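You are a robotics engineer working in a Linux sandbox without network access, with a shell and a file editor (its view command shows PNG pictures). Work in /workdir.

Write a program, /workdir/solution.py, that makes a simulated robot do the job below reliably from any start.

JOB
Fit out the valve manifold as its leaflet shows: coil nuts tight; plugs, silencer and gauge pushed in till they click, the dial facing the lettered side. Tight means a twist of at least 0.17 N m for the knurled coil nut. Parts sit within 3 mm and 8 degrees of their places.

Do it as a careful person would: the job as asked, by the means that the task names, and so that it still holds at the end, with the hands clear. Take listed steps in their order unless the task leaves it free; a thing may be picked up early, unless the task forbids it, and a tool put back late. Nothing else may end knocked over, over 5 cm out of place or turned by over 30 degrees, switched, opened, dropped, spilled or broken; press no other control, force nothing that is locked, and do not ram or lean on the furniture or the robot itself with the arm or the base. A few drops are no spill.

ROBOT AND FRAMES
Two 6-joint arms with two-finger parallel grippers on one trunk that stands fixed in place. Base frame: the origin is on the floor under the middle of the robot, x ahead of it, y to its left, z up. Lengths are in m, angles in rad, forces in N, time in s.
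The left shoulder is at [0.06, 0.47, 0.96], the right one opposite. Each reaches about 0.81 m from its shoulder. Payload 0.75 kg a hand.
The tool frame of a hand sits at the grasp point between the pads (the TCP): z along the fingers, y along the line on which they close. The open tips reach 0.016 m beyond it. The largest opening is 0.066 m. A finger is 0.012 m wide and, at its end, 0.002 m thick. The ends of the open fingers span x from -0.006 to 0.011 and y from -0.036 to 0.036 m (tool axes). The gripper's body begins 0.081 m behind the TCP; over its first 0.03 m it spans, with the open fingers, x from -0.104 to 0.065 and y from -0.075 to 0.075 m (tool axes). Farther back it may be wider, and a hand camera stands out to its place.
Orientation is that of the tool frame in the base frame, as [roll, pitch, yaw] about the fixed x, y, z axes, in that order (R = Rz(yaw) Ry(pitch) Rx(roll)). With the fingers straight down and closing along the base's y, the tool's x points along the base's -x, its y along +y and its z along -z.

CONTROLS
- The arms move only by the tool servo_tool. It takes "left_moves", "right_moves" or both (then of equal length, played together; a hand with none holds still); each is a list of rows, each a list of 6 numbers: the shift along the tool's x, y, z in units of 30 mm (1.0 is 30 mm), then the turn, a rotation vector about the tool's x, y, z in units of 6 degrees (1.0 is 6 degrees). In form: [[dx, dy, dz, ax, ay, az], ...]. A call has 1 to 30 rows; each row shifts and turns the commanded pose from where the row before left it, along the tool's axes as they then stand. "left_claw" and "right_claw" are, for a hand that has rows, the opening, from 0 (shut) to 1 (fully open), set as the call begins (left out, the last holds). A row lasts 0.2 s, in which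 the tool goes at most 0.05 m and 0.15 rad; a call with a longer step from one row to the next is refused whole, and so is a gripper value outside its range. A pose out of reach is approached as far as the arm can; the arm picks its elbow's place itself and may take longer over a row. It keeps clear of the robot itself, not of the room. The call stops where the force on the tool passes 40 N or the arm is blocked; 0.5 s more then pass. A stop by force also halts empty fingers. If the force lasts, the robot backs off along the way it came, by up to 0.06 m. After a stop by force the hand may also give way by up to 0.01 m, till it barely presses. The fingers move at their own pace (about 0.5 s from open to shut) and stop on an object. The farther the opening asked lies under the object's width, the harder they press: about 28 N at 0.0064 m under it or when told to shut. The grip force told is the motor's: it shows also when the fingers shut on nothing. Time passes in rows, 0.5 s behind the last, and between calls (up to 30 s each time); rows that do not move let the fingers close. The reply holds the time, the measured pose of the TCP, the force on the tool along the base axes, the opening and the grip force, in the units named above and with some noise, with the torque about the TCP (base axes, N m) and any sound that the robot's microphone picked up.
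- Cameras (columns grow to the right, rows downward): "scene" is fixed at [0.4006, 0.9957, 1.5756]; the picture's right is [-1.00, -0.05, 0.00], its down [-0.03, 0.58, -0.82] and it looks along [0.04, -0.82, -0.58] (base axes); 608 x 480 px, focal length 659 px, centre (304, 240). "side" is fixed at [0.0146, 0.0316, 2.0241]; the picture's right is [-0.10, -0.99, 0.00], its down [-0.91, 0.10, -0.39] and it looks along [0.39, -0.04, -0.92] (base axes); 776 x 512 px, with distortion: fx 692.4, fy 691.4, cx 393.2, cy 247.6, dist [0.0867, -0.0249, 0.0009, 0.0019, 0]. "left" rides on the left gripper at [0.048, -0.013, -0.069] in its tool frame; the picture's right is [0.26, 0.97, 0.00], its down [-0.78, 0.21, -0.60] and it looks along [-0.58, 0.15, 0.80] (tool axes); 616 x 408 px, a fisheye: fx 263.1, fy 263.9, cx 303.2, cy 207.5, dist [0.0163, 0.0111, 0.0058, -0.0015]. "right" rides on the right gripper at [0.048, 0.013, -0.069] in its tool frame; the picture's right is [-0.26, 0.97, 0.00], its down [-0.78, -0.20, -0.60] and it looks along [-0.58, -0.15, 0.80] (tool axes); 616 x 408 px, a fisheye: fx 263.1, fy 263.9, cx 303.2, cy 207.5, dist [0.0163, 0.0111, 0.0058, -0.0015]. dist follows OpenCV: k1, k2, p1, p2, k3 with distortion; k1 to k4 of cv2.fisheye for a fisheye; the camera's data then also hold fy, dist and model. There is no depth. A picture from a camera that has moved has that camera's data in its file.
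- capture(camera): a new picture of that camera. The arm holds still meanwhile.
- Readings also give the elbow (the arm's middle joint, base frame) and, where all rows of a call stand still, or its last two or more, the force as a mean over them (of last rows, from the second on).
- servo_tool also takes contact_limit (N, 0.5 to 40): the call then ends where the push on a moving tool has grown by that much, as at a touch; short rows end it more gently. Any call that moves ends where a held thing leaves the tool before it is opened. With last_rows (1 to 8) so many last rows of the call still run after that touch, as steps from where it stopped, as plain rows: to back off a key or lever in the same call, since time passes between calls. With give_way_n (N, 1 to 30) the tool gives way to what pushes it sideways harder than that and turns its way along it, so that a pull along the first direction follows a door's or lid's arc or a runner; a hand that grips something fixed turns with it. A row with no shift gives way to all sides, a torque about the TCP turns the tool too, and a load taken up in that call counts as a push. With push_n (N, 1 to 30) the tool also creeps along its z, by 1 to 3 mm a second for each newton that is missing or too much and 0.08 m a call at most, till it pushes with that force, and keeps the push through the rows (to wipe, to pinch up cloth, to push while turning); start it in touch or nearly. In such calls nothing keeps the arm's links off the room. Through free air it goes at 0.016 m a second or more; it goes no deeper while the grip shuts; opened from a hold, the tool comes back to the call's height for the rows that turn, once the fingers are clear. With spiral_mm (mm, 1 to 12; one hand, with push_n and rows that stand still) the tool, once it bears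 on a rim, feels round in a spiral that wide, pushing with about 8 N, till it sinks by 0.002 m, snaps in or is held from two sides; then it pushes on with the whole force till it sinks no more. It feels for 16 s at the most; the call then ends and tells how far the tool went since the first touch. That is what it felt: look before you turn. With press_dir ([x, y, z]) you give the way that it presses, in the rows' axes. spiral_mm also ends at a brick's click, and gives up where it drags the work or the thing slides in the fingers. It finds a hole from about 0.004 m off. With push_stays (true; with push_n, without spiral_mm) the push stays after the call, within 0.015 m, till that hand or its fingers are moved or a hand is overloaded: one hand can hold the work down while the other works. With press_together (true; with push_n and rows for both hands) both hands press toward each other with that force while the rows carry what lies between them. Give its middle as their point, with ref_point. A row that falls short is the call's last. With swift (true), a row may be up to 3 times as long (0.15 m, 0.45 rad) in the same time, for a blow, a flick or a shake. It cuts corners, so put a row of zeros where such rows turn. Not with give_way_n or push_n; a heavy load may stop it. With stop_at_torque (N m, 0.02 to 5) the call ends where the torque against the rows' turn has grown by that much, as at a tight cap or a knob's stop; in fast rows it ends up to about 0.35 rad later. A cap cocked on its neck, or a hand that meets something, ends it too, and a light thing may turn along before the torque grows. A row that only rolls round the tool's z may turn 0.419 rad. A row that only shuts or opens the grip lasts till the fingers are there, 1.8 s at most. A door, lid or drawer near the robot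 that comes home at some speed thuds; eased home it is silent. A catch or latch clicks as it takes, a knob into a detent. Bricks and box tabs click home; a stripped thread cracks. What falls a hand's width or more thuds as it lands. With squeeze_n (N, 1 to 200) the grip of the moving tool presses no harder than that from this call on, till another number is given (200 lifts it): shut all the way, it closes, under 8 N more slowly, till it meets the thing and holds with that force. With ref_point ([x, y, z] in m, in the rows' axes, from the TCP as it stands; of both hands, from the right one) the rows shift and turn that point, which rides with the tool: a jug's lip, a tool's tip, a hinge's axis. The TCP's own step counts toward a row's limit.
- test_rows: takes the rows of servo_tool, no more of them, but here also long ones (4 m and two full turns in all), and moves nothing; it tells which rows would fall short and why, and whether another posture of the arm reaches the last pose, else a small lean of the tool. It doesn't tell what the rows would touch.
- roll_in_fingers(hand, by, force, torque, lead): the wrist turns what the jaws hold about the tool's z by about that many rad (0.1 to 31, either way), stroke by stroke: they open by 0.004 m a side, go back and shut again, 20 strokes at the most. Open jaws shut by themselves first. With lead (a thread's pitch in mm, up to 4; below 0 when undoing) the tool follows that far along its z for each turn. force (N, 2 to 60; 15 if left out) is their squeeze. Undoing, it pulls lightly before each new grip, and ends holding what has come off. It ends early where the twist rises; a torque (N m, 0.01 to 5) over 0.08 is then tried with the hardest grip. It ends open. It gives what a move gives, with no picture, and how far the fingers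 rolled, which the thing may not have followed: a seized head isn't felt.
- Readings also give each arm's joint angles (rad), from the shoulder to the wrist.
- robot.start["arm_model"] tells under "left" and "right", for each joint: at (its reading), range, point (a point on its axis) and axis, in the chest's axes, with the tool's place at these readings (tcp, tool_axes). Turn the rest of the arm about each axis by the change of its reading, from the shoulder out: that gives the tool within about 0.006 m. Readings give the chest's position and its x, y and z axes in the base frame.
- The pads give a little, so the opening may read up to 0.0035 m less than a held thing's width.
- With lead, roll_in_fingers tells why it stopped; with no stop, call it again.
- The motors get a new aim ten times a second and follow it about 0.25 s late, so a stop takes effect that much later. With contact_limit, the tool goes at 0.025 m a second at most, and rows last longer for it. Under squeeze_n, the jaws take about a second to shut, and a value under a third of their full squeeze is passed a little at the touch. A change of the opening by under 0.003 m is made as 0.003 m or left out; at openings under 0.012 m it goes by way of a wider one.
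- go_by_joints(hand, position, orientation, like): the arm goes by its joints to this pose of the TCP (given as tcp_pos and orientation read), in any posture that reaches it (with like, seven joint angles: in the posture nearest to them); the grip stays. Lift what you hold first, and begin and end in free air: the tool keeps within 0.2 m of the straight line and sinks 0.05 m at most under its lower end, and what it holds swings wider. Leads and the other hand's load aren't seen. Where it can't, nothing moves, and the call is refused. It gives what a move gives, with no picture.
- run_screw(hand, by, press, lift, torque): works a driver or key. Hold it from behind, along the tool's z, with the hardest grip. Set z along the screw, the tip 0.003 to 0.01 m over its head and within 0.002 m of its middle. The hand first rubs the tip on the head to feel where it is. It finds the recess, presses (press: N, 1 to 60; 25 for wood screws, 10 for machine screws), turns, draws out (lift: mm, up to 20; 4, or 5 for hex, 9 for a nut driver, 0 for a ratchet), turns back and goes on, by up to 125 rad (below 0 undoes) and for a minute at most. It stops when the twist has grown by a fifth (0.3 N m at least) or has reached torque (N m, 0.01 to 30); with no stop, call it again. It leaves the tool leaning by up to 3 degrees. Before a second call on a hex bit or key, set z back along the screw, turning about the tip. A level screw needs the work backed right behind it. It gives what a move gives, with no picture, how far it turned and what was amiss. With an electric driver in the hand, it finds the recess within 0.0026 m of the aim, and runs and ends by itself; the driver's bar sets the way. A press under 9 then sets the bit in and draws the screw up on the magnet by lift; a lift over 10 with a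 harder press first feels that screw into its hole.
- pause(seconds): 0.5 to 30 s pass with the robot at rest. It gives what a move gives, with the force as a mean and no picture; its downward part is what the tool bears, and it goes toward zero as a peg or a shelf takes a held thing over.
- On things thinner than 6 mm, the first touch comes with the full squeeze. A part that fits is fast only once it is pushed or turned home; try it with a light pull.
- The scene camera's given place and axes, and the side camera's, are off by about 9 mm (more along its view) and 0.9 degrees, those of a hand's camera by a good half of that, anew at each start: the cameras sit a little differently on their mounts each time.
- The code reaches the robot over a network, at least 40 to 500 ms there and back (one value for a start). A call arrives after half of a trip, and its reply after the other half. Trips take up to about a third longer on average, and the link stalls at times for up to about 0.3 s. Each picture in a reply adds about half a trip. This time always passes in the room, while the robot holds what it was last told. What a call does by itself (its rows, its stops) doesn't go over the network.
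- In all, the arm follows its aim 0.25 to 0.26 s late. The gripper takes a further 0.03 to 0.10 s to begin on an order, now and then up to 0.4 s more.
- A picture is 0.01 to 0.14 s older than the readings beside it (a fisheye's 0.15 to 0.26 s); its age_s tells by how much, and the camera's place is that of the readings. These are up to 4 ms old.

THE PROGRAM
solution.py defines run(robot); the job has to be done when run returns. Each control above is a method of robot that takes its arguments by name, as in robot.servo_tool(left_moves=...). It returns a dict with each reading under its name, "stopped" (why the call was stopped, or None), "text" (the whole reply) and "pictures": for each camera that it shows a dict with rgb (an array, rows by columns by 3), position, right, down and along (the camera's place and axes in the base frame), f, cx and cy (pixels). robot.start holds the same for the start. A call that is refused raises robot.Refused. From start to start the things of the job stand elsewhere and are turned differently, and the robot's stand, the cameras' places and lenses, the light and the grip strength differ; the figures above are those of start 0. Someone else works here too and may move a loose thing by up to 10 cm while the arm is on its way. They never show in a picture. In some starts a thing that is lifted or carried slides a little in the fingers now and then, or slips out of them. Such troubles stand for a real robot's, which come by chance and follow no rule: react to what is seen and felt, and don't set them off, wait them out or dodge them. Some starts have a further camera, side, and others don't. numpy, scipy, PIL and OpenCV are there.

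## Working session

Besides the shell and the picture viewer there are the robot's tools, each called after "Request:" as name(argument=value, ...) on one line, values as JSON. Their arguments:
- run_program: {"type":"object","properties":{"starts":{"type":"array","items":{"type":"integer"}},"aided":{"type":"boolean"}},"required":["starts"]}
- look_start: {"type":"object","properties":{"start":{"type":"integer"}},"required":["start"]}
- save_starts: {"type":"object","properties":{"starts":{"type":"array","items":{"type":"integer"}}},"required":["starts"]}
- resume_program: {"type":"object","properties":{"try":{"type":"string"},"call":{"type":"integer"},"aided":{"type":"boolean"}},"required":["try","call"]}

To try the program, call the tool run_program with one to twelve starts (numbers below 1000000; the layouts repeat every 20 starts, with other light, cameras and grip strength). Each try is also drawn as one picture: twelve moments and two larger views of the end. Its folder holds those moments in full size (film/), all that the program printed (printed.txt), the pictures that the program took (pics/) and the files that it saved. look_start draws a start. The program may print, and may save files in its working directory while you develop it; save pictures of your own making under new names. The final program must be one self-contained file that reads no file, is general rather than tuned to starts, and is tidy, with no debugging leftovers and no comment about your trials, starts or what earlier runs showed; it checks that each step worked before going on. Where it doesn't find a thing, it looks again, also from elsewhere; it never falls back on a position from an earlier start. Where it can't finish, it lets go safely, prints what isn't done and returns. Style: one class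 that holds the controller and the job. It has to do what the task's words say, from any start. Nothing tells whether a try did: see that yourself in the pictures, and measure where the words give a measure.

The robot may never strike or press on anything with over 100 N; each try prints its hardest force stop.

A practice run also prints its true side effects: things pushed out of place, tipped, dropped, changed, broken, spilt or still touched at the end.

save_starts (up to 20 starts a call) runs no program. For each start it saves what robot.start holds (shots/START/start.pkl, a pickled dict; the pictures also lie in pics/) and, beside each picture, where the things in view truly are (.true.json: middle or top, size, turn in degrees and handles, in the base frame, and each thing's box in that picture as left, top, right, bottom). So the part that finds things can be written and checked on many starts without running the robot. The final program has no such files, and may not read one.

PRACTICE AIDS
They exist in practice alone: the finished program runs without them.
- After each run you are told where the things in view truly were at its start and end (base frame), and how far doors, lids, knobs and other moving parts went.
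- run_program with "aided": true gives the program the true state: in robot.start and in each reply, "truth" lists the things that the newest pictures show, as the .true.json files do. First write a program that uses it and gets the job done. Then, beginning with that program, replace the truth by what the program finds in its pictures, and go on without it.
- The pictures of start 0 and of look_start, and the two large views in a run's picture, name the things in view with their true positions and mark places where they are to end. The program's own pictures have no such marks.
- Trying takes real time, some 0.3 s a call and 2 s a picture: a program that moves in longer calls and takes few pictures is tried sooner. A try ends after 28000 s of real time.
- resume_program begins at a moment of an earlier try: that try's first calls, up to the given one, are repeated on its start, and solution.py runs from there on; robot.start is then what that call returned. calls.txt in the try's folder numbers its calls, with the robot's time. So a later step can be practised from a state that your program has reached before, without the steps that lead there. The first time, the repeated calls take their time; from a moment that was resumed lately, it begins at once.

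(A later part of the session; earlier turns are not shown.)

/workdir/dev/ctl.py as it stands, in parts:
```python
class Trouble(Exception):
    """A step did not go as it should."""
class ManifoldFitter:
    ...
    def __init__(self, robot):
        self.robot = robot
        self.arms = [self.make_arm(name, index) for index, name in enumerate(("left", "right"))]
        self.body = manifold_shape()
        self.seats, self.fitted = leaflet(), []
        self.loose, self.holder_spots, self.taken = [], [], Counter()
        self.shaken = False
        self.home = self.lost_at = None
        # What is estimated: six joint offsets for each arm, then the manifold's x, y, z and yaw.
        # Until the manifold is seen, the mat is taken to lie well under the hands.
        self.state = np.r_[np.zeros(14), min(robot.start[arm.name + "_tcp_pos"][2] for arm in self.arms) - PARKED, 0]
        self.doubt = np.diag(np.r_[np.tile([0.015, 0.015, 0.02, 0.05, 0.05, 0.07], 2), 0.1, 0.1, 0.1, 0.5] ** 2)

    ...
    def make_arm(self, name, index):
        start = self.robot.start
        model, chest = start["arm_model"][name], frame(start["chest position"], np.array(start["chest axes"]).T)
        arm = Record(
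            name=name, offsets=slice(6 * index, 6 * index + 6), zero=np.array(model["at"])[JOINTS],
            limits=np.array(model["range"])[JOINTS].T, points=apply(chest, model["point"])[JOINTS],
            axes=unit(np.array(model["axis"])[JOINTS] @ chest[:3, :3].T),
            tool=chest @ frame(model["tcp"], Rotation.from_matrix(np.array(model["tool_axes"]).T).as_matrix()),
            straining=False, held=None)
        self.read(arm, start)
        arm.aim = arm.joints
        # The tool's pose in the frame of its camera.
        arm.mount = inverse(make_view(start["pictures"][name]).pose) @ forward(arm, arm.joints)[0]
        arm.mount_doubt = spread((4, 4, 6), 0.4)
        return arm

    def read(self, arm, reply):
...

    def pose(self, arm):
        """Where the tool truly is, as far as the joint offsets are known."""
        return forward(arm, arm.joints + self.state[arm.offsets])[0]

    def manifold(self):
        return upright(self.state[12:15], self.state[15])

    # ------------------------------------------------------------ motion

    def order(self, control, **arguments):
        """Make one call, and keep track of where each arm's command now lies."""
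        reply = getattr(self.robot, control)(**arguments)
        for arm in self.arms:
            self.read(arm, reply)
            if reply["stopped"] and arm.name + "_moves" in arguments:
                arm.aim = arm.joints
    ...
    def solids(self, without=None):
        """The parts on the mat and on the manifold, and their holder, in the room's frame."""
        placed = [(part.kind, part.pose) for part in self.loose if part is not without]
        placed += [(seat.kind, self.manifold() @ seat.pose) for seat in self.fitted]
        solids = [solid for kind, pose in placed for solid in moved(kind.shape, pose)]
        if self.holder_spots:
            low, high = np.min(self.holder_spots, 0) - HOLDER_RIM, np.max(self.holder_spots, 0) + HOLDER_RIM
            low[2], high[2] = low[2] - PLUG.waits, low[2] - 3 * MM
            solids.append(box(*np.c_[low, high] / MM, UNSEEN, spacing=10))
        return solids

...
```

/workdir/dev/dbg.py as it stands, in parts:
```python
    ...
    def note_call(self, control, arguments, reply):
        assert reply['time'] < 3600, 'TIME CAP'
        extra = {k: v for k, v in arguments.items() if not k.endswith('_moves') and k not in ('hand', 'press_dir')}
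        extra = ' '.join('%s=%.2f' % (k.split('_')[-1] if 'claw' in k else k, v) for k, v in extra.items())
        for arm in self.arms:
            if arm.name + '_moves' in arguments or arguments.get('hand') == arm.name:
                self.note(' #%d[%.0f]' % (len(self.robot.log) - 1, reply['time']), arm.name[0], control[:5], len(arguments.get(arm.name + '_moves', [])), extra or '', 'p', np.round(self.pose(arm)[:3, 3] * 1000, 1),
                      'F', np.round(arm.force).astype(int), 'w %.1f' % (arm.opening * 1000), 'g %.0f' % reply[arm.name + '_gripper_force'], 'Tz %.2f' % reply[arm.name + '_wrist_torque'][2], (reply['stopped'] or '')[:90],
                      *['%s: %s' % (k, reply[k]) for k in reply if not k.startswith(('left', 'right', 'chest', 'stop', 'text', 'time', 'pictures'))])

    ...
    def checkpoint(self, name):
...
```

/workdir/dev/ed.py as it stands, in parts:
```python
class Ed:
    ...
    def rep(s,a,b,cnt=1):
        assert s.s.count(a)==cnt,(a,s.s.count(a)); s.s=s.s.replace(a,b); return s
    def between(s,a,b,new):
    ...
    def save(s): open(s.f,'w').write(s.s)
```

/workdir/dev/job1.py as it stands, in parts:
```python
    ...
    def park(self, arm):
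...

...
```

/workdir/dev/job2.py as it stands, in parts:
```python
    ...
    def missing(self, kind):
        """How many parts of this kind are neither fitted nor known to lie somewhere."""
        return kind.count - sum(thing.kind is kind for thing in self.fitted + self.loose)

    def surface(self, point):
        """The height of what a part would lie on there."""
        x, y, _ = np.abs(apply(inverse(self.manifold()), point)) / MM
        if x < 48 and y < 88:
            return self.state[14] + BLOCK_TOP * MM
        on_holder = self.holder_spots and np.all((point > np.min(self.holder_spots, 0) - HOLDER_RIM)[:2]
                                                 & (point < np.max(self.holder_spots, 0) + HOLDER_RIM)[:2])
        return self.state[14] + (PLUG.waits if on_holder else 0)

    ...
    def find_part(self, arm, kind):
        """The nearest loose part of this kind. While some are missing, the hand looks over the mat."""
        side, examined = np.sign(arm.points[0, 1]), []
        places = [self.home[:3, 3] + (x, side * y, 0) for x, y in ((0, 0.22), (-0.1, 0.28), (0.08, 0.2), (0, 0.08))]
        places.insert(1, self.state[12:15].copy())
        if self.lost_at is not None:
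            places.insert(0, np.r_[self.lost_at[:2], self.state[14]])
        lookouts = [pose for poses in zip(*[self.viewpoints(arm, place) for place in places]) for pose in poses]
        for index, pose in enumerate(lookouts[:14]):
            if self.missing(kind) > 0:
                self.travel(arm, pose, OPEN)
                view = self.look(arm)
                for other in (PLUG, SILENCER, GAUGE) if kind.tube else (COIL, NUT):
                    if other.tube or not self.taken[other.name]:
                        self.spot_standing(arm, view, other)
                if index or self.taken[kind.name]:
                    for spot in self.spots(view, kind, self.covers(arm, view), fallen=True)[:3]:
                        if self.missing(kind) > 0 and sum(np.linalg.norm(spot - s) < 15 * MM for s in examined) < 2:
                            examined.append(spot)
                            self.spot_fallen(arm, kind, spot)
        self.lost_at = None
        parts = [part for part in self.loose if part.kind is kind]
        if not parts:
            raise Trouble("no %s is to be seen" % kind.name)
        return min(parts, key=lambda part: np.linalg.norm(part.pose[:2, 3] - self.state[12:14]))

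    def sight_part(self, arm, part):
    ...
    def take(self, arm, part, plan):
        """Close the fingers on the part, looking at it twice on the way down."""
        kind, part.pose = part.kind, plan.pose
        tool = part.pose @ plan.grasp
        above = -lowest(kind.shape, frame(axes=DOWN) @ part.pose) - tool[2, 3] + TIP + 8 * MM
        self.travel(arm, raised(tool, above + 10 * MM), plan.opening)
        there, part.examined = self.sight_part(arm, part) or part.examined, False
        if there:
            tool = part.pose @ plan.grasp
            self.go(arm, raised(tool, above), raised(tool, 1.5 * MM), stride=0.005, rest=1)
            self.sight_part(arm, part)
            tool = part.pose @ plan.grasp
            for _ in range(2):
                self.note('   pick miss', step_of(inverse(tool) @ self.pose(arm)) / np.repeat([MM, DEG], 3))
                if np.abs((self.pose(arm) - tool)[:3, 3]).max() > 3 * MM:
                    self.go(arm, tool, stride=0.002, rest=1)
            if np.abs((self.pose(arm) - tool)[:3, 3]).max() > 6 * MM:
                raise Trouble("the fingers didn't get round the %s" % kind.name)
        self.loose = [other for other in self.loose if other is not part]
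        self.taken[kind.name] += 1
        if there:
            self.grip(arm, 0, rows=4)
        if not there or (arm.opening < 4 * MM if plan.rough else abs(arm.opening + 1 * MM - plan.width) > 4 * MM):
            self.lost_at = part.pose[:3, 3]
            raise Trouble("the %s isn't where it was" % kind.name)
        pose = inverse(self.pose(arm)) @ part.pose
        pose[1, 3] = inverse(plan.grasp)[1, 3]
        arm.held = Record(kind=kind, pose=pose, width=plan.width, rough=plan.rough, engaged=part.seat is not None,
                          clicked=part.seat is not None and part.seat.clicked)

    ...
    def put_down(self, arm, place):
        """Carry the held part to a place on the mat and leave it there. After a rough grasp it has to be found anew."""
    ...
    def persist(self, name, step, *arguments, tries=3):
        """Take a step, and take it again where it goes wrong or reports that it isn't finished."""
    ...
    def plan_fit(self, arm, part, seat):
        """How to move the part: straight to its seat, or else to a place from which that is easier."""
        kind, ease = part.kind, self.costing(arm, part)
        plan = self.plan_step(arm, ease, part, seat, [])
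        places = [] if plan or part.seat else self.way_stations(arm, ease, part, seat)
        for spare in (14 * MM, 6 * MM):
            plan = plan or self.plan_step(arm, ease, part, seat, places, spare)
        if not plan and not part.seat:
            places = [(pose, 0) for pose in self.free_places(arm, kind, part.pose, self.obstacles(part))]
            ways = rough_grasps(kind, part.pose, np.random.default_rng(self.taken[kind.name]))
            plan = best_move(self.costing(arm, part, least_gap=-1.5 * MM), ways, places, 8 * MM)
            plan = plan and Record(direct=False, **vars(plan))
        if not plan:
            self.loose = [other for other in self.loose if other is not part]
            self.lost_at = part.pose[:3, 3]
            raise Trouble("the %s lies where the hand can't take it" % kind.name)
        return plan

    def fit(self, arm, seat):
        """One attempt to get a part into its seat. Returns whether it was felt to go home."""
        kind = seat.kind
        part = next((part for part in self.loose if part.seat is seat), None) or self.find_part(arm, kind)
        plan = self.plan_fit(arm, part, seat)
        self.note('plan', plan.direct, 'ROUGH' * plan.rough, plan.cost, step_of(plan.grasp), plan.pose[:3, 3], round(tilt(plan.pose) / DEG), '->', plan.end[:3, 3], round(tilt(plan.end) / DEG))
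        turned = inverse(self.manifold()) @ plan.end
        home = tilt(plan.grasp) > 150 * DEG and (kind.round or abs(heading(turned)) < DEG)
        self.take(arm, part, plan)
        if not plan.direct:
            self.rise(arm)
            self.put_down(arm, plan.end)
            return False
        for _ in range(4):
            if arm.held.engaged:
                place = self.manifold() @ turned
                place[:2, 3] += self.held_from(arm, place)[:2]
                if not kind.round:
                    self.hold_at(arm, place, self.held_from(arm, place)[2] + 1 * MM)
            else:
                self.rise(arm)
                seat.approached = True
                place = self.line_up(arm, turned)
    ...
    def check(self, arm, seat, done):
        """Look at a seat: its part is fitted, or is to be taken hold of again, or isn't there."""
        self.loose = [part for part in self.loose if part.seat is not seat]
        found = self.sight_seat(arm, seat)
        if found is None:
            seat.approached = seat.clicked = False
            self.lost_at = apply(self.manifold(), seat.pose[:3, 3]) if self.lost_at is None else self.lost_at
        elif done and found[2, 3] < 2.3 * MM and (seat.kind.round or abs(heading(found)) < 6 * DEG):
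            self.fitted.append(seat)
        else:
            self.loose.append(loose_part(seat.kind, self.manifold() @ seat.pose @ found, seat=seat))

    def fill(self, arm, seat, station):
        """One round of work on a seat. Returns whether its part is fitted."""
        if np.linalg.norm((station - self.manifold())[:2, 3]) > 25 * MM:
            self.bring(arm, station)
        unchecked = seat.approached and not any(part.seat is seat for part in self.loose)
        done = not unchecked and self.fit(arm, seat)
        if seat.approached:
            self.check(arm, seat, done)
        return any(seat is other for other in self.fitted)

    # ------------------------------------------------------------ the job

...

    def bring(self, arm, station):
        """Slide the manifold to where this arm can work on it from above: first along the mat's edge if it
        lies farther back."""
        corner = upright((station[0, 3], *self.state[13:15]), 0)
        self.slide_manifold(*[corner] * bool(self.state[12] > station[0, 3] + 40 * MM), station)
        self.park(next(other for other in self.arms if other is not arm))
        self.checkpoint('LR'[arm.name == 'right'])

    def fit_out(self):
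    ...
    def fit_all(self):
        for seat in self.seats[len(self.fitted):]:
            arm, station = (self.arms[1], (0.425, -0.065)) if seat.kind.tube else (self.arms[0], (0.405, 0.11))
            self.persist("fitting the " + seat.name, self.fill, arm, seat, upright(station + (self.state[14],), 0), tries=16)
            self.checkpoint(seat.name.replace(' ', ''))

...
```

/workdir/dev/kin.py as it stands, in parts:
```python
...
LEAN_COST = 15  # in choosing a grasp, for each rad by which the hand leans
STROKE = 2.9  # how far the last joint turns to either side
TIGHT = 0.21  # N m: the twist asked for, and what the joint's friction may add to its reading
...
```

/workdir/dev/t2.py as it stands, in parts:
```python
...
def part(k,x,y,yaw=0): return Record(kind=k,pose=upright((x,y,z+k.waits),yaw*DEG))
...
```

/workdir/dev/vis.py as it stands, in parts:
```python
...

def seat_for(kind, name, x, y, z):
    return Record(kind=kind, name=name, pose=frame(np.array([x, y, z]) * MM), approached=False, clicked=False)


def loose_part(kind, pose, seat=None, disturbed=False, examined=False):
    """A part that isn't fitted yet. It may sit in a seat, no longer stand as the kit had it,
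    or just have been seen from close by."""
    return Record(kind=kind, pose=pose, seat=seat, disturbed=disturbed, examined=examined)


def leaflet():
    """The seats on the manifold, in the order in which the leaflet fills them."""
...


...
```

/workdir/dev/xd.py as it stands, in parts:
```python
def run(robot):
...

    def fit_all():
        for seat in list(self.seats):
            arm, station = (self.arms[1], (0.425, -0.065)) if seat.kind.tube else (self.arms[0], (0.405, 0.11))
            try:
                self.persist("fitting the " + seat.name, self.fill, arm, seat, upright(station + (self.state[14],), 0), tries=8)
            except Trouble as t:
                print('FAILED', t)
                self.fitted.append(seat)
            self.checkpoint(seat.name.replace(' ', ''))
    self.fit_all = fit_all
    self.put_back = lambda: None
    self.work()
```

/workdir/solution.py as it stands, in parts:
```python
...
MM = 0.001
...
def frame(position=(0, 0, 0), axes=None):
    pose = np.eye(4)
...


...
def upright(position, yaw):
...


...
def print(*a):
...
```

```bash
cd /workdir/dev; python3 - <<'E'
from ed import Ed
e=Ed('job2.py')
e.rep('''        """The nearest loose part of this kind. While some are missing, the hand looks over the mat."""''','''        """The nearest loose part of this kind, or None. While some are missing, the hand looks over the mat."""''')
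e.rep('''        parts = [part for part in self.loose if part.kind is kind]
        if not parts:
            raise Trouble("no %s is to be seen" % kind.name)
        return min(parts, key=lambda part: np.linalg.norm(part.pose[:2, 3] - self.state[12:14]))
''','''        return min((part for part in self.loose if part.kind is kind), default=None,
                   key=lambda part: np.linalg.norm(part.pose[:2, 3] - self.state[12:14]))
''')
e.rep('''        if not plan:
            self.loose = [other for other in self.loose if other is not part]
            self.lost_at = part.pose[:3, 3]
            raise Trouble("the %s lies where the hand can't take it" % kind.name)
        return plan
''','''        if not plan:
            self.lose(part)
        return plan
''')
e.rep('''        """How to move the part: straight to its seat, or else to a place from which that is easier."""''','''        """How to move the part: to its seat, or else to a place from which that is easier; None if there's no way."""''')
e.rep('''    def surface(self, point):''','''    def lose(self, part):
        """Forget a loose part: it has to be found anew, beginning where it was."""
        self.loose = [other for other in self.loose if other is not part]
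        self.lost_at = part.pose[:3, 3]

    def surface(self, point):''')
e.rep('''        self.loose = [other for other in self.loose if other is not part]
        self.taken[kind.name] += 1
''','''        self.lose(part)
        self.taken[kind.name] += 1
''')
e.rep('''            self.lost_at = part.pose[:3, 3]
            raise Trouble("the %s isn't where it was" % kind.name)
        pose = inverse''','''            raise Trouble("the %s isn't where it was" % kind.name)
        self.lost_at, pose = None, inverse''')
e.rep('''        plan = self.plan_fit(arm, part, seat)
''','''        plan = part and self.plan_fit(arm, part, seat)
        if not plan:
            seat.setups.pop(0)
            raise Trouble("the %s hand %s" % (arm.name, "can't take it where it lies" if part else "sees none"))
''')
e.rep('''            self.put_down(arm, plan.end)
            return False
''','''            self.put_down(arm, plan.end)
            seat.setups = setups(arm.index)
            return False
''')
e.between('    def fill(self','    # ------------------------------------------------------------ the job','''    def fill(self, seat):
        """One round of work on a seat. Returns whether that is at an end: its part is fitted, or can't be had."""
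        if not seat.setups:
            return True
        hand, site = seat.setups[0]
        arm, station = self.arms[hand], upright(STATIONS[site] + (self.state[14],), 0)
        if np.linalg.norm((station - self.manifold())[:2, 3]) > 25 * MM:
            self.bring(station)
        self.park(self.arms[1 - hand])
        unchecked = seat.approached and not any(part.seat is seat for part in self.loose)
        done = not unchecked and self.fit(arm, seat)
        if seat.approached:
            self.check(arm, seat, done)
        return seat.filled

''')
e.rep("            self.fitted.append(seat)\n","            seat.filled = True\n")
e.rep("sum(thing.kind is kind for thing in self.fitted + self.loose)","sum(thing.kind is kind for thing in self.fitted() + self.loose)")
e.rep('''    def bring(self, arm, station):
        """Slide the manifold to where this arm can work on it from above''','''    def bring(self, station):
        """Slide the manifold to where an arm can work on it from above''')
e.rep('''        self.park(next(other for other in self.arms if other is not arm))
        self.checkpoint('LR'[arm.name == 'right'])
''','''        self.checkpoint('LR'[int(station[1, 3] < 0)])
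''')
e.between("        for seat in self.seats[len(self.fitted):]:\n            arm, station","            self.checkpoint(seat.name",'''        for seat in self.seats:
            if seat.filled: continue  # DEBUG
            self.persist("fitting the " + seat.name, self.fill, seat, tries=20)
            if not seat.filled:
                raise Trouble("no %s is to be had" % seat.kind.name)
''')
e.rep('''        for seat in self.seats[len(self.fitted):]:
            print("Not done: %s" % seat.name)''','''        for seat in self.seats:
            if not seat.filled:
                print("Not done: %s" % seat.name)''')
e.save()
Ed('job1.py').rep("len(self.fitted)","len(self.fitted())").save()
e=Ed('ctl.py')
e.rep("        self.seats, self.fitted = leaflet(), []\n","        self.seats = leaflet()\n")
e.rep("for seat in self.fitted]","for seat in self.fitted()]")
e.rep("name=name, offsets","name=name, index=index, offsets")
e.rep('''    # ------------------------------------------------------------ motion''','''    def fitted(self):
        return [seat for seat in self.seats if seat.filled]

    # ------------------------------------------------------------ motion''')
e.save()
e=Ed('vis.py')
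e.between("def seat_for(","def loose_part",'''def setups(hand):
    """The pairs of hand and station with which to go at a seat: this hand at its own station and, if that
    can't see or take the part, the other hand, and then both with the manifold out of the way."""
    return [(hand, hand), (1 - hand, hand), (hand, 1 - hand), (1 - hand, 1 - hand), (hand, hand)]


def seat_for(kind, name, x, y, z):
    return Record(kind=kind, name=name, pose=frame(np.array([x, y, z]) * MM), setups=setups(1 if kind.tube else 0),
                  approached=False, clicked=False, filled=False)


''').save()
Ed('kin.py').rep("STROKE = 2.9 ","STATIONS = (0.405, 0.11), (0.425, -0.065)  # where the left and the right hand reach the manifold from above\nSTROKE = 2.9 ").save()
e=Ed('xd.py')
e.between("    def fit_all():","    self.fit_all = fit_all",'''    def fit_all():
        for seat in list(self.seats):
            try:
                self.persist("fitting the " + seat.name, self.fill, seat, tries=14)
            except Trouble as t:
                print('FAILED', t)
            if not seat.filled:
                print('FAILED', seat.name); seat.filled = True
            self.checkpoint(seat.name.replace(' ', ''))
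''').save()
E
grep -n "fitted" job*.py ctl.py dbg.py | grep -v '"""'; sed -i "s/reply\['time'\] < 3600/reply['time'] < 4200/" dbg.py; sh mk.sh job1.py job2.py xd.py; python3 -m pyflakes ../solution.py 2>&1 | head
```

```text
job1.py:55:        force = SLIDING_FORCE + 0.2 * len(self.fitted())
job2.py:6:        return kind.count - sum(thing.kind is kind for thing in self.fitted() + self.loose)
ctl.py:57:    def fitted(self):
ctl.py:199:        placed += [(seat.kind, self.manifold() @ seat.pose) for seat in self.fitted()]
python3.13: No module named pyflakes
```

```bash
cd /workdir/dev; cat mk.sh; wc -l geo.py vis.py det.py kin.py ctl.py dbg.py job1.py job2.py xt.py xd.py rec.py ../solution.py; python3 -c "import ast;ast.parse(open('/workdir/solution.py').read());print('ok')"
```

```text
cd /workdir/dev; cat geo.py vis.py det.py kin.py > core.py
if [ -n "$1" ]; then cat core.py ctl.py dbg.py "$@" rec.py > ../solution.py; fi
   279 geo.py
   220 vis.py
   187 det.py
   135 kin.py
   256 ctl.py
    49 dbg.py
   136 job1.py
   573 job2.py
     4 xt.py
    41 xd.py
    20 rec.py
  1896 ../solution.py
  3796 total
ok
```

```bash
cd /workdir/dev; cat job2.py | head -520
```

```text
    # ------------------------------------------------------------ finding the parts

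    def missing(self, kind):
        """How many parts of this kind are neither fitted nor known to lie somewhere."""
        return kind.count - sum(thing.kind is kind for thing in self.fitted() + self.loose)

    def lose(self, part):
        """Forget a loose part: it has to be found anew, beginning where it was."""
        self.loose = [other for other in self.loose if other is not part]
        self.lost_at = part.pose[:3, 3]

    def surface(self, point):
        """The height of what a part would lie on there."""
        x, y, _ = np.abs(apply(inverse(self.manifold()), point)) / MM
        if x < 48 and y < 88:
            return self.state[14] + BLOCK_TOP * MM
        on_holder = self.holder_spots and np.all((point > np.min(self.holder_spots, 0) - HOLDER_RIM)[:2]
                                                 & (point < np.max(self.holder_spots, 0) + HOLDER_RIM)[:2])
        return self.state[14] + (PLUG.waits if on_holder else 0)

    def spots(self, view, kind, covers, fallen):
        """Where parts of this kind may be, by colour and size: the points on which they would rest."""
        eye, spots = view.pose[:3, 3], []
        middle = kind.radius if fallen else max(kind.height - kind.radius, kind.height / 2)
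        for sight in likely_sights(view, kind, self.state[14] + middle + PLUG.waits, covers):
            for level in self.state[14] + np.array([BLOCK_TOP * MM, PLUG.waits, 0] if fallen else [kind.waits]):
                point = eye + sight * (level + middle - eye[2]) / sight[2]
                if self.surface(point) > level - 5 * MM:
                    break
            in_sight = not hidden(covers, np.zeros(3), apply(inverse(view.pose), [point]), 1.0 * MM)[0]
            if in_sight and np.all(np.abs((point - self.home[:3, 3])[:2] - WORK_AREA[0]) < WORK_AREA[1]):
                spots.append(point - middle * UP)
        return spots

    def note_part(self, view, covers, kind, fit, examined=False):
        """Keep a fit that is good and isn't of a known part. Returns whether it was kept."""
        self.note('spot', kind.name, fit.pose[:3, 3] * 1000, tilt(fit.pose) / DEG, fit.support, getattr(fit, 'like', 0), fit.count)
        new = all(np.linalg.norm((fit.pose - part.pose)[:3, 3]) > 12 * MM for part in self.loose)
        if fit.support > 0.7 and new and self.missing(kind) > 0 and clearance(
                moved(kind.shape, fit.pose), moved(self.body, self.manifold())) > -6 * MM:
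            upended = not kind.tube and tilt(fit.pose) > 135 * DEG  # that only counts if its markings say so
            pose = right_way_up(view, kind, fit.pose @ kind.upended if upended else fit.pose, covers)
            self.loose.append(loose_part(kind, pose, disturbed=self.taken[kind.name] > 0, examined=examined))
            return True
        return False

    def spot_standing(self, arm, view, kind):
        """Note the parts of this kind that a picture shows standing as the kit has them."""
        for spot in self.spots(view, kind, self.covers(arm, view), fallen=False)[:6]:
            if self.missing(kind) > 0:
                guesses = [upright(spot, yaw) for yaw in YAWS[:1 if kind.round else None]]
                covers = self.covers(arm, view)
                fit = fit_part(view, kind.shape, guesses, (15, 15, 2), (1, 1, 15), covers)
                if self.note_part(view, covers, kind, fit) and kind.tube and not self.taken[kind.name]:
                    self.holder_spots.append(fit.pose[:3, 3])

    def spot_fallen(self, arm, kind, spot):
        """Look closely at a spot for a part of this kind, however it may stand or lie."""
        obstacles = self.obstacles()
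        tools = [frame(spot + (60 * MM + kind.height) * UP + turn([0, 0, yaw]) @ [-0.08 * np.tan(lean), 0, 0],
                       hand_axes(yaw, lean)) for yaw in YAWS[::2] for lean in np.array([0, 20, 35]) * DEG]
        cost, tool = min(((self.ease(arm, tool, OPEN, obstacles), tool) for tool in tools), key=lambda pair: pair[0])
        if np.isfinite(cost):
            self.travel(arm, tool, OPEN)
            view = self.look(arm)
            covers, missing = self.covers(arm, view), self.missing(kind)
            if kind.tube:
                self.spot_standing(arm, view, kind)
            nearby = [other for other in self.spots(view, kind, covers, fallen=True)
                      if np.linalg.norm(other - spot) < 45 * MM]
            for foot in nearby[:2]:
                if self.missing(kind) == missing:
                    fit = fit_fallen(view, kind, foot, covers)
                    self.note_fit(kind.name, view, kind.whole, inverse(view.pose) @ fit.pose, covers, fit)
                    self.note_part(view, covers, kind, fit, examined=True)

    def find_part(self, arm, kind):
        """The nearest loose part of this kind, or None. While some are missing, the hand looks over the mat."""
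        side, examined = np.sign(arm.points[0, 1]), []
        places = [self.home[:3, 3] + (x, side * y, 0) for x, y in ((0, 0.22), (-0.1, 0.28), (0.08, 0.2), (0, 0.08))]
        places.insert(1, self.state[12:15].copy())
        if self.lost_at is not None:
            places.insert(0, np.r_[self.lost_at[:2], self.state[14]])
        lookouts = [pose for poses in zip(*[self.viewpoints(arm, place) for place in places]) for pose in poses]
        for index, pose in enumerate(lookouts[:14]):
            if self.missing(kind) > 0:
                self.travel(arm, pose, OPEN)
                view = self.look(arm)
                for other in (PLUG, SILENCER, GAUGE) if kind.tube else (COIL, NUT):
                    if other.tube or not self.taken[other.name]:
                        self.spot_standing(arm, view, other)
                if index or self.taken[kind.name]:
                    for spot in self.spots(view, kind, self.covers(arm, view), fallen=True)[:3]:
                        if self.missing(kind) > 0 and sum(np.linalg.norm(spot - s) < 15 * MM for s in examined) < 2:
                            examined.append(spot)
                            self.spot_fallen(arm, kind, spot)
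        self.lost_at = None
        return min((part for part in self.loose if part.kind is kind), default=None,
                   key=lambda part: np.linalg.norm(part.pose[:2, 3] - self.state[12:14]))

    def sight_part(self, arm, part):
        """Look at a loose part from close by. Returns whether it is still there."""
        view, kind = self.look(arm), part.kind
        covers = self.covers(arm, view, part)
        standing = abs(part.pose[2, 2]) > np.cos(4 * DEG)
        shape = kind.shape if standing else kind.whole
        fit = fit_part(view, shape, [part.pose], (6, 6, 3), (0.7, 0.7, 6) if standing else (3, 3, 6), covers,
                       radius=24, alike=0.25)
        self.note_fit(kind.name, view, shape, inverse(view.pose) @ fit.pose, covers, fit)
        if fit.support > 0.55:
            pose = untwisted(fit.pose, part.pose) if kind.round else fit.pose
            part.pose = right_way_up(view, kind, pose, covers)
            if part.pose is not pose:
                raise Trouble("the %s lies the other way up" % kind.name)
        return fit.support > 0.55

    def sight_held(self, arm, view):
        """Find how the part sits in the fingers. It may have slid along them, or turned between them."""
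        kind, held = arm.held.kind, arm.held
        from_tool = Record(**{**vars(view), "pose": inverse(arm.mount)})
        guesses = [frame((0, 0, depth * MM)) @ held.pose for depth in (0, 5)]
        fit = fit_part(from_tool, kind.whole, guesses, (3, 0.4, 3), (0.5, 4, 0.5), view.covers, radius=16,
                       alike=0.25)
        self.note_fit('held ' + kind.name, view, kind.whole, arm.mount @ fit.pose, view.covers, fit)
        self.note('   held change', step_of(inverse(held.pose) @ fit.pose) / np.repeat([MM, DEG], 3))
        if fit.support > 0.5:
            held.pose = fit.pose

    def sight_seat(self, arm, seat):
        """The pose of the part in a seat, relative to the seat; None if it shows none from any side."""
        kind = seat.kind
        for pose in [None] + list(self.viewpoints(arm, self.state[12:15].copy()))[::-1][:2]:
            if pose is not None:
                self.travel(arm, pose, OPEN)
            view = self.look(arm)
            seen = self.see_manifold(arm, view)
            place = (self.manifold() if seen is None else seen) @ seat.pose
            covers = self.covers(arm, view)
            guesses = [raised(place, share * kind.meets) @ upright((0, 0, 0), yaw) for share in (0, 0.3, 0.8)
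                       for yaw in YAWS[:1 if kind.round else None:2]]
            fit = fit_part(view, kind.shape, guesses, (0.5, 0.5, 5), (1.5, 1.5, 12), covers)
            if fit.support < 0.55 and kind.round:
                guesses = [raised(place, kind.meets) @ frame(axes=turn(turn([0, 0, yaw]) @ [lean * DEG, 0, 0]))
                           for yaw in YAWS[::3] for lean in (12, 25)]
                fit = fit_part(view, kind.shape, guesses, (2, 2, 4), (8, 8, 1), covers)
            self.note_fit('seated ' + kind.name, view, kind.shape, inverse(view.pose) @ fit.pose, covers, fit)
            self.note('SEATED', seat.name, step_of(inverse(place) @ fit.pose) / np.repeat([MM, DEG], 3))
            if fit.support > 0.55 and np.linalg.norm((fit.pose - place)[:2, 3]) < 4 * MM:
                return inverse(place) @ fit.pose
        return None

    # ------------------------------------------------------------ taking and carrying a part

    def ease(self, arm, tool, opening, obstacles, least_gap=1.5 * MM):
        """What it costs to have the hand there: infinite if it can't get there or touches something."""
        joints = self.joints_for(arm, tool)
        if joints is None or self.joints_for(arm, raised(tool, self.state[14] + CLEAR - tool[2, 3]), 0.03) is None:
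            return np.inf
        hand = moved(hand_shape(round(opening, 3)), tool)
        gap = min(clearance(hand, obstacles, 8 * MM), lowest(hand[-2:], np.eye(4)) - self.state[14])
        spare = min(joints[4] - STRAIGHT_WRIST, np.min(arm.limits[1] - joints), np.min(joints - arm.limits[0]))
        strain = abs(joints[5]) + 2 * abs(joints[3]) + 25 * max(0.85 - joints[2], 0) + 300 * max(0.13 - spare, 0)
        return strain + LEAN_COST * (np.pi - tilt(tool)) + (8 * MM - gap) / MM if gap > least_gap else np.inf

    def costing(self, arm, part, least_gap=1.5 * MM):
        """The ease of a tool pose and opening while this part is moved, as a function that remembers."""
        obstacles, known = self.obstacles(part), {}

        def ease(tool, opening):
            key = np.rint(1e4 * np.r_[tool.ravel(), opening]).astype(int).tobytes()
            if key not in known:
                known[key] = self.ease(arm, tool, opening, obstacles, least_gap)
            return known[key]
        return ease

    def take(self, arm, part, plan):
        """Close the fingers on the part, looking at it twice on the way down."""
        kind, part.pose = part.kind, plan.pose
        tool = part.pose @ plan.grasp
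        above = -lowest(kind.shape, frame(axes=DOWN) @ part.pose) - tool[2, 3] + TIP + 8 * MM
        self.travel(arm, raised(tool, above + 10 * MM), plan.opening)
        there, part.examined = self.sight_part(arm, part) or part.examined, False
        if there:
            tool = part.pose @ plan.grasp
            self.go(arm, raised(tool, above), raised(tool, 1.5 * MM), stride=0.005, rest=1)
            self.sight_part(arm, part)
            tool = part.pose @ plan.grasp
            for _ in range(2):
                self.note('   pick miss', step_of(inverse(tool) @ self.pose(arm)) / np.repeat([MM, DEG], 3))
                if np.abs((self.pose(arm) - tool)[:3, 3]).max() > 3 * MM:
                    self.go(arm, tool, stride=0.002, rest=1)
            if np.abs((self.pose(arm) - tool)[:3, 3]).max() > 6 * MM:
                raise Trouble("the fingers didn't get round the %s" % kind.name)
        self.lose(part)
        self.taken[kind.name] += 1
        if there:
            self.grip(arm, 0, rows=4)
        if not there or (arm.opening < 4 * MM if plan.rough else abs(arm.opening + 1 * MM - plan.width) > 4 * MM):
            raise Trouble("the %s isn't where it was" % kind.name)
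        self.lost_at, pose = None, inverse(self.pose(arm)) @ part.pose
        pose[1, 3] = inverse(plan.grasp)[1, 3]
        arm.held = Record(kind=kind, pose=pose, width=plan.width, rough=plan.rough, engaged=part.seat is not None,
                          clicked=part.seat is not None and part.seat.clicked)

    def rise(self, arm, height=45 * MM):
        self.go(arm, *[self.above(arm, self.pose(arm), level) for level in (15 * MM, height)], stride=0.012)

    def held_from(self, arm, place):
        """How far the held part's foot is from a place."""
        return (self.pose(arm) @ arm.held.pose - place)[:3, 3]

    def hold_at(self, arm, place, height, free=False):
        """Bring the held part to a height over a place; the soft arm presses it against whatever it meets.
        Returns the height that it gets to."""
        if arm.held.kind.round:
            place = untwisted(place, self.pose(arm) @ arm.held.pose)
        self.move(arm, raised(place, height) @ inverse(arm.held.pose), stride=0.004, rest=1, free=free)
        self.note('   at', self.held_from(arm, place) / MM)
        return self.held_from(arm, place)[2]

    def holds_fast(self, arm, place):
        """Whether the held part stays under a light pull."""
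        height = self.held_from(arm, place)[2]
        return self.hold_at(arm, place, height + 10 * MM) < height + 3.5 * MM

    def release(self, arm):
        """Open the fingers and lift the hand clear."""
        pose, arm.held = self.pose(arm), None
        self.grip(arm, arm.opening + 16 * MM)
        if np.linalg.norm((self.pose(arm) - pose)[:2, 3]) > 3 * MM:  # it sprang aside: a finger could hook the part
            self.go(arm, pose, stride=0.003)
        self.rise(arm)

    def free_places(self, arm, kind, rest, obstacles):
        """Poses of a part that rests that way on the clearest spots of the mat, on this arm's side."""
        side = np.sign(arm.points[0, 1])
        spots = [np.r_[self.home[:2, 3] + (x, side * y), self.state[14]] for x, y in FREE_SPOTS]
        room = [clearance([drum(*spot[:2] / MM, spot[2] / MM + np.array([0, 30]), 5, ANY)], obstacles, 35 * MM)
                for spot in spots]
        spots = [spot for spot, gap in zip(spots, room) if gap > max(room) - 5 * MM][:3]
        spins = (0, np.pi) if kind.round and abs(rest[2, 2]) < 0.7 else (0,)
        return [resting(kind, frame(axes=rest[:3, :3]), spot, yaw) @ upright((0, 0, 0), spin)
                for spot, yaw, spin in product(spots, YAWS[::2], spins)]

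    def put_down(self, arm, place):
        """Carry the held part to a place on the mat and leave it there. After a rough grasp it has to be found anew."""
        self.travel(arm, raised(place, 25 * MM) @ inverse(arm.held.pose))
        self.sight_held(arm, self.look(arm))
        self.hold_at(arm, place, -3 * MM)
        place = frame(self.held_from(arm, place) * [1, 1, 0]) @ place
        if arm.held.rough:
            self.lost_at = place[:3, 3]
        else:
            self.loose.append(loose_part(arm.held.kind, place, disturbed=True))
        self.release(arm)

    def let_go(self, arm):
        """After a mishap: set down what the hand carries, open it and lift it clear."""
        if arm.held is None or arm.held.engaged:
            return self.release(arm)
        self.rise(arm)
        held, obstacles = arm.held, self.obstacles()
        options = [(self.ease(arm, pose @ inverse(held.pose), arm.opening, obstacles) + 60 * tilt(pose), pose)
                   for rest in held.kind.rests + [self.pose(arm) @ held.pose]
                   for pose in self.free_places(arm, held.kind, rest, obstacles)]
        held.rough = True
        self.put_down(arm, min(options, key=lambda option: option[0])[1])

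    def recover(self):
        """Empty and lift the hands that a mishap has left among the things."""
        for arm in self.arms if self.shaken else ():
            if arm.held is not None or self.pose(arm)[2, 3] < self.state[14] + CLEAR - 10 * MM:
                self.let_go(arm)
        self.shaken = False

    def persist(self, name, step, *arguments, tries=3):
        """Take a step, and take it again where it goes wrong or reports that it isn't finished."""
        for _ in range(tries):
            try:
                self.recover()
                if step(*arguments) is not False:
                    return
            except (Trouble, self.robot.Refused) as trouble:
                print("%s: %s" % (name, trouble))
                self.shaken = True
        raise Trouble("%s doesn't succeed" % name)

    # ------------------------------------------------------------ fitting a part

    def line_up(self, arm, turned):
        """Hold the part just over where it first meets the manifold. Returns its place in the room."""
        kind, over = arm.held.kind, 12 * MM
        above = max(kind.meets + 20 * MM, (STEM_TOP + 8) * MM + kind.meets * bool(kind.tube) - turned[2, 3])
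        self.travel(arm, raised(self.manifold() @ turned, above) @ inverse(arm.held.pose))
        for _ in range(6):
            view = self.look(arm)
            self.sight_held(arm, view)
            seen = self.see_manifold(arm, view)
            if seen is None:
                self.sight_manifold(arm)
            else:
                place = upright(apply(seen, turned[:3, 3]), heading(seen @ turned))
                self.note('   line', self.held_from(arm, place) / MM)
            if seen is None or np.linalg.norm(self.held_from(arm, place)[:2]) > 20 * MM:
                self.travel(arm, raised(self.manifold() @ turned, above) @ inverse(arm.held.pose))
                continue
            if self.hold_at(arm, place, kind.meets + over, free=True) > kind.meets + over + 7 * MM:
                raise Trouble("something is in the %s's way" % kind.name)
            if over < 12 * MM and np.linalg.norm(self.held_from(arm, place)[:2]) < 1.5 * MM:
                return place
            over = max(over - 4 * MM, 4 * MM)
        if seen is None or np.linalg.norm(self.held_from(arm, place)[:2]) > 3 * MM:
            raise Trouble("the %s doesn't line up with its seat" % kind.name)
        return place

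    def press(self, arm, force, **options):
        """Press the held part straight down, and take the pressure off again."""
        moves, up = arm.name + "_moves", self.pose(arm)[2, :3]
        reply = self.order("servo_tool", push_n=force, press_dir=(-up).tolist(), **{moves: [[0.0] * 6] * 10}, **options)
        if not reply["stopped"]:  # a stop at a touch brings the command back to where the hand is
            self.order("servo_tool", contact_limit=1, **{moves: [np.r_[-up / 30, 0, 0, 0].tolist()] * 6})
        for _ in range(3):
            if arm.force[2] > 7:
                lift = min(arm.force[2] - 3, 35) * MM  # the arm gives about a millimetre for each newton
                self.order("servo_tool", **{moves: [np.r_[up * lift / (90 * MM), 0, 0, 0].tolist()] * 3})

    def roll(self, arm, angle, pace=0.4, **options):
        """Turn the last joint alone, to this reading. Returns whether a twist ended the turn."""
        count = int(abs(arm.aim[5] - angle) / pace) + 1
        rows = [[0, 0, 0, 0, 0, (arm.aim[5] - angle) / count / (6 * DEG)]] * count
        arm.aim = np.r_[arm.aim[:5], angle]
        return "torque" in (self.order("servo_tool", **{arm.name + "_moves": rows}, **options)["stopped"] or "")

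    def slip_on(self, arm, place):
        """Let a coil down over its stem and between the two ribs. Returns whether it got there."""
        if not arm.held.engaged and self.hold_at(arm, place, 22 * MM) > 29 * MM:
            self.press(arm, 8, spiral_mm=4)
        arm.held.engaged = self.held_from(arm, place)[2] < 29 * MM
        return arm.held.engaged and any(self.hold_at(arm, place @ upright((0, 0, 0), swing * DEG), -6 * MM) < 2.2 * MM
                                        for swing in (0, 4, -4))

    def centre_on(self, arm, point):
        """Bring the open hand, pointing down, to a point."""
        for _ in range(3):
            if np.any(np.abs(self.pose(arm)[:3, 3] - point) > np.array([3.5, 3.5, 2.2]) * MM):
                self.go(arm, untwisted(frame(point, DOWN), self.pose(arm)), stride=0.004, rest=1)

    def screw_on(self, arm, place):
        """Start a nut on its thread and turn it, stroke by stroke. Returns whether it ended tight."""
        if self.hold_at(arm, place, 2 * MM) > NUT.meets + 5 * MM:
            raise Trouble("something is in the coil nut's way")
        if arm.joints[5] < 1 - STROKE:
            self.roll(arm, 1.5 - STROKE)
        stopped = self.roll(arm, max(arm.joints[5] - np.pi, -STROKE), stop_at_torque=0.15)
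        arm.held.engaged = self.holds_fast(arm, place)
        if not arm.held.engaged:
            return False
        self.relax(arm)
        width, arm.held = arm.held.width, None
        middle = place[:3, 3] + (NUT.waist + TIP - 2.5 * MM) * UP
        for _ in range(16):
            self.grip(arm, width + 14 * MM)
            if stopped:  # a nut that comes tight throws the hand aside
                self.centre_on(arm, middle)
            self.roll(arm, STROKE)
            self.centre_on(arm, middle)
            self.relax(arm, **{arm.name + "_claw": 0.0})
            if arm.opening < width - 4 * MM:
                raise Trouble("the coil nut isn't on its thread")
            if stopped and self.roll(arm, STROKE - 0.7, pace=0.05, stop_at_torque=TIGHT):
                return True
            stopped = self.roll(arm, -STROKE, stop_at_torque=0.15)
        return False

    def in_port(self, arm, place):
        """Whether the held part's tube end is in its port, to judge by where the hand is."""
        miss = self.held_from(arm, place)
        return miss[2] < 6.5 * MM and np.linalg.norm(miss[:2]) < 4.5 * MM

    def push_in(self, arm, place, home):
        """Feel a tube end into its port and, if it is held as it should be, push it until it clicks."""
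        held, (first, *further) = arm.held, arm.held.kind.pushes
        if not held.engaged:
            if self.hold_at(arm, place, held.kind.meets - 4 * MM) < held.kind.meets - 2 * MM:
                self.hold_at(arm, place, 3 * MM)
            if not self.in_port(arm, place):
                if np.linalg.norm(self.held_from(arm, place)[:2]) > 2.5 * MM:
                    return False
                self.press(arm, first if home else 5, spiral_mm=3.5)
            held.engaged = held.clicked or self.in_port(arm, place)
        if held.clicked or not (home and held.engaged):
            return home and held.engaged
        for force in further:
            if not held.clicked and self.held_from(arm, place)[2] > -4 * MM:
                self.press(arm, force)
                self.note('   felt', self.held_from(arm, place) / MM)
        held.engaged = held.clicked or self.holds_fast(arm, place)
        return held.engaged

    def plan_step(self, arm, ease, part, seat, places, spare=14 * MM):
        """The best way to move a part straight to its seat, or else to one of the places; None if there is none."""
        kind, ways = part.kind, list(grasps(part.kind, part.pose))
        ends = [(self.manifold() @ seat.pose @ upright((0, 0, 0), yaw), 0 if kind.round or not yaw else 50)
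                for yaw in YAWS[:None if kind.round or kind.tube and not part.seat else 1]]
        # After a mishap, the camera has to see by a coil's label that it is the right way up.
        safe = [way for way in ways
                if not (kind is COIL and part.disturbed) or (way.grasp @ inverse(arm.mount))[0, 3] < -35 * MM]
        plan = best_move(ease, safe, ends, spare, (8 if kind is NUT else 52) * DEG)
        if plan:
            return Record(direct=True, **vars(plan))
        plan = best_move(ease, ways, places, spare)
        return plan and Record(direct=False, **vars(plan))

    def way_stations(self, arm, ease, part, seat):
        """The free places from which the part can be got to its seat, each with the cost of that."""
        places, obstacles = [], self.obstacles(part)
        for rest in part.kind.rests:
            onward = [place for place in places if tilt(place[0]) < tilt(rest) - 10 * DEG]
            if part.kind.tube or tilt(rest) < tilt(part.pose) + 45 * DEG:
                for pose in self.free_places(arm, part.kind, rest, obstacles):
                    plan = self.plan_step(arm, ease, loose_part(part.kind, pose, disturbed=True), seat, onward)
                    if plan:
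                        places.append((pose, plan.cost + 40))
        return places

    def plan_fit(self, arm, part, seat):
        """How to move the part: to its seat, or else to a place from which that is easier; None if there's no way."""
        kind, ease = part.kind, self.costing(arm, part)
        plan = self.plan_step(arm, ease, part, seat, [])
        places = [] if plan or part.seat else self.way_stations(arm, ease, part, seat)
        for spare in (14 * MM, 6 * MM):
            plan = plan or self.plan_step(arm, ease, part, seat, places, spare)
        if not plan and not part.seat:
            places = [(pose, 0) for pose in self.free_places(arm, kind, part.pose, self.obstacles(part))]
            ways = rough_grasps(kind, part.pose, np.random.default_rng(self.taken[kind.name]))
            plan = best_move(self.costing(arm, part, least_gap=-1.5 * MM), ways, places, 8 * MM)
            plan = plan and Record(direct=False, **vars(plan))
        if not plan:
            self.lose(part)
        return plan

    def fit(self, arm, seat):
        """One attempt to get a part into its seat. Returns whether it was felt to go home."""
        kind = seat.kind
        part = next((part for part in self.loose if part.seat is seat), None) or self.find_part(arm, kind)
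        plan = part and self.plan_fit(arm, part, seat)
        if not plan:
            seat.setups.pop(0)
            raise Trouble("the %s hand %s" % (arm.name, "can't take it where it lies" if part else "sees none"))
        self.note('plan', plan.direct, 'ROUGH' * plan.rough, plan.cost, step_of(plan.grasp), plan.pose[:3, 3], round(tilt(plan.pose) / DEG), '->', plan.end[:3, 3], round(tilt(plan.end) / DEG))
        turned = inverse(self.manifold()) @ plan.end
        home = tilt(plan.grasp) > 150 * DEG and (kind.round or abs(heading(turned)) < DEG)
        self.take(arm, part, plan)
        if not plan.direct:
            self.rise(arm)
            self.put_down(arm, plan.end)
            seat.setups = setups(arm.index)
            return False
        for _ in range(4):
            if arm.held.engaged:
                place = self.manifold() @ turned
                place[:2, 3] += self.held_from(arm, place)[:2]
                if not kind.round:
                    self.hold_at(arm, place, self.held_from(arm, place)[2] + 1 * MM)
            else:
                self.rise(arm)
                seat.approached = True
                place = self.line_up(arm, turned)
            held = arm.held
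            done = (self.push_in(arm, place, home) if kind.tube else
                    self.screw_on(arm, place) if kind is NUT else self.slip_on(arm, place))
            if held.engaged:
                seat.clicked = held.clicked
                self.release(arm)
                return done
        raise Trouble("the %s doesn't go on" % kind.name)

    def check(self, arm, seat, done):
        """Look at a seat: its part is fitted, or is to be taken hold of again, or isn't there."""
        self.loose = [part for part in self.loose if part.seat is not seat]
        found = self.sight_seat(arm, seat)
        if found is None:
            seat.approached = seat.clicked = False
            self.lost_at = apply(self.manifold(), seat.pose[:3, 3]) if self.lost_at is None else self.lost_at
        elif done and found[2, 3] < 2.3 * MM and (seat.kind.round or abs(heading(found)) < 6 * DEG):
            seat.filled = True
        else:
            self.loose.append(loose_part(seat.kind, self.manifold() @ seat.pose @ found, seat=seat))

    def fill(self, seat):
        """One round of work on a seat. Returns whether that is at an end: its part is fitted, or can't be had."""
        if not seat.setups:
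            return True
        hand, site = seat.setups[0]
        arm, station = self.arms[hand], upright(STATIONS[site] + (self.state[14],), 0)
        if np.linalg.norm((station - self.manifold())[:2, 3]) > 25 * MM:
            self.bring(station)
        self.park(self.arms[1 - hand])
        unchecked = seat.approached and not any(part.seat is seat for part in self.loose)
        done = not unchecked and self.fit(arm, seat)
        if seat.approached:
            self.check(arm, seat, done)
        return seat.filled

    # ------------------------------------------------------------ the job

    def first_sights(self):
        """Pictures that may show the manifold: those of the start, then new ones with the hands elsewhere."""
        fixed = [name for name in ("scene", "side") if name in self.robot.start["pictures"]]
        yield from (make_view(self.robot.start["pictures"][name]) for name in fixed)
        for arm in self.arms:
            self.park(arm)
        for (x, y), arm in product(((0.42, 0.04), (0.36, -0.06), (0.42, 0.2), (0.48, 0.1)), self.arms):
            spot = [x, y * np.sign(arm.points[0, 1]), self.state[14] + PARKED]
            self.travel(arm, frame(spot, hand_axes(0, 20 * DEG)), OPEN)
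            yield self.look(arm)
            self.park(arm)
            yield from (make_view(self.robot.capture(camera=name)["pictures"][name]) for name in fixed)
```

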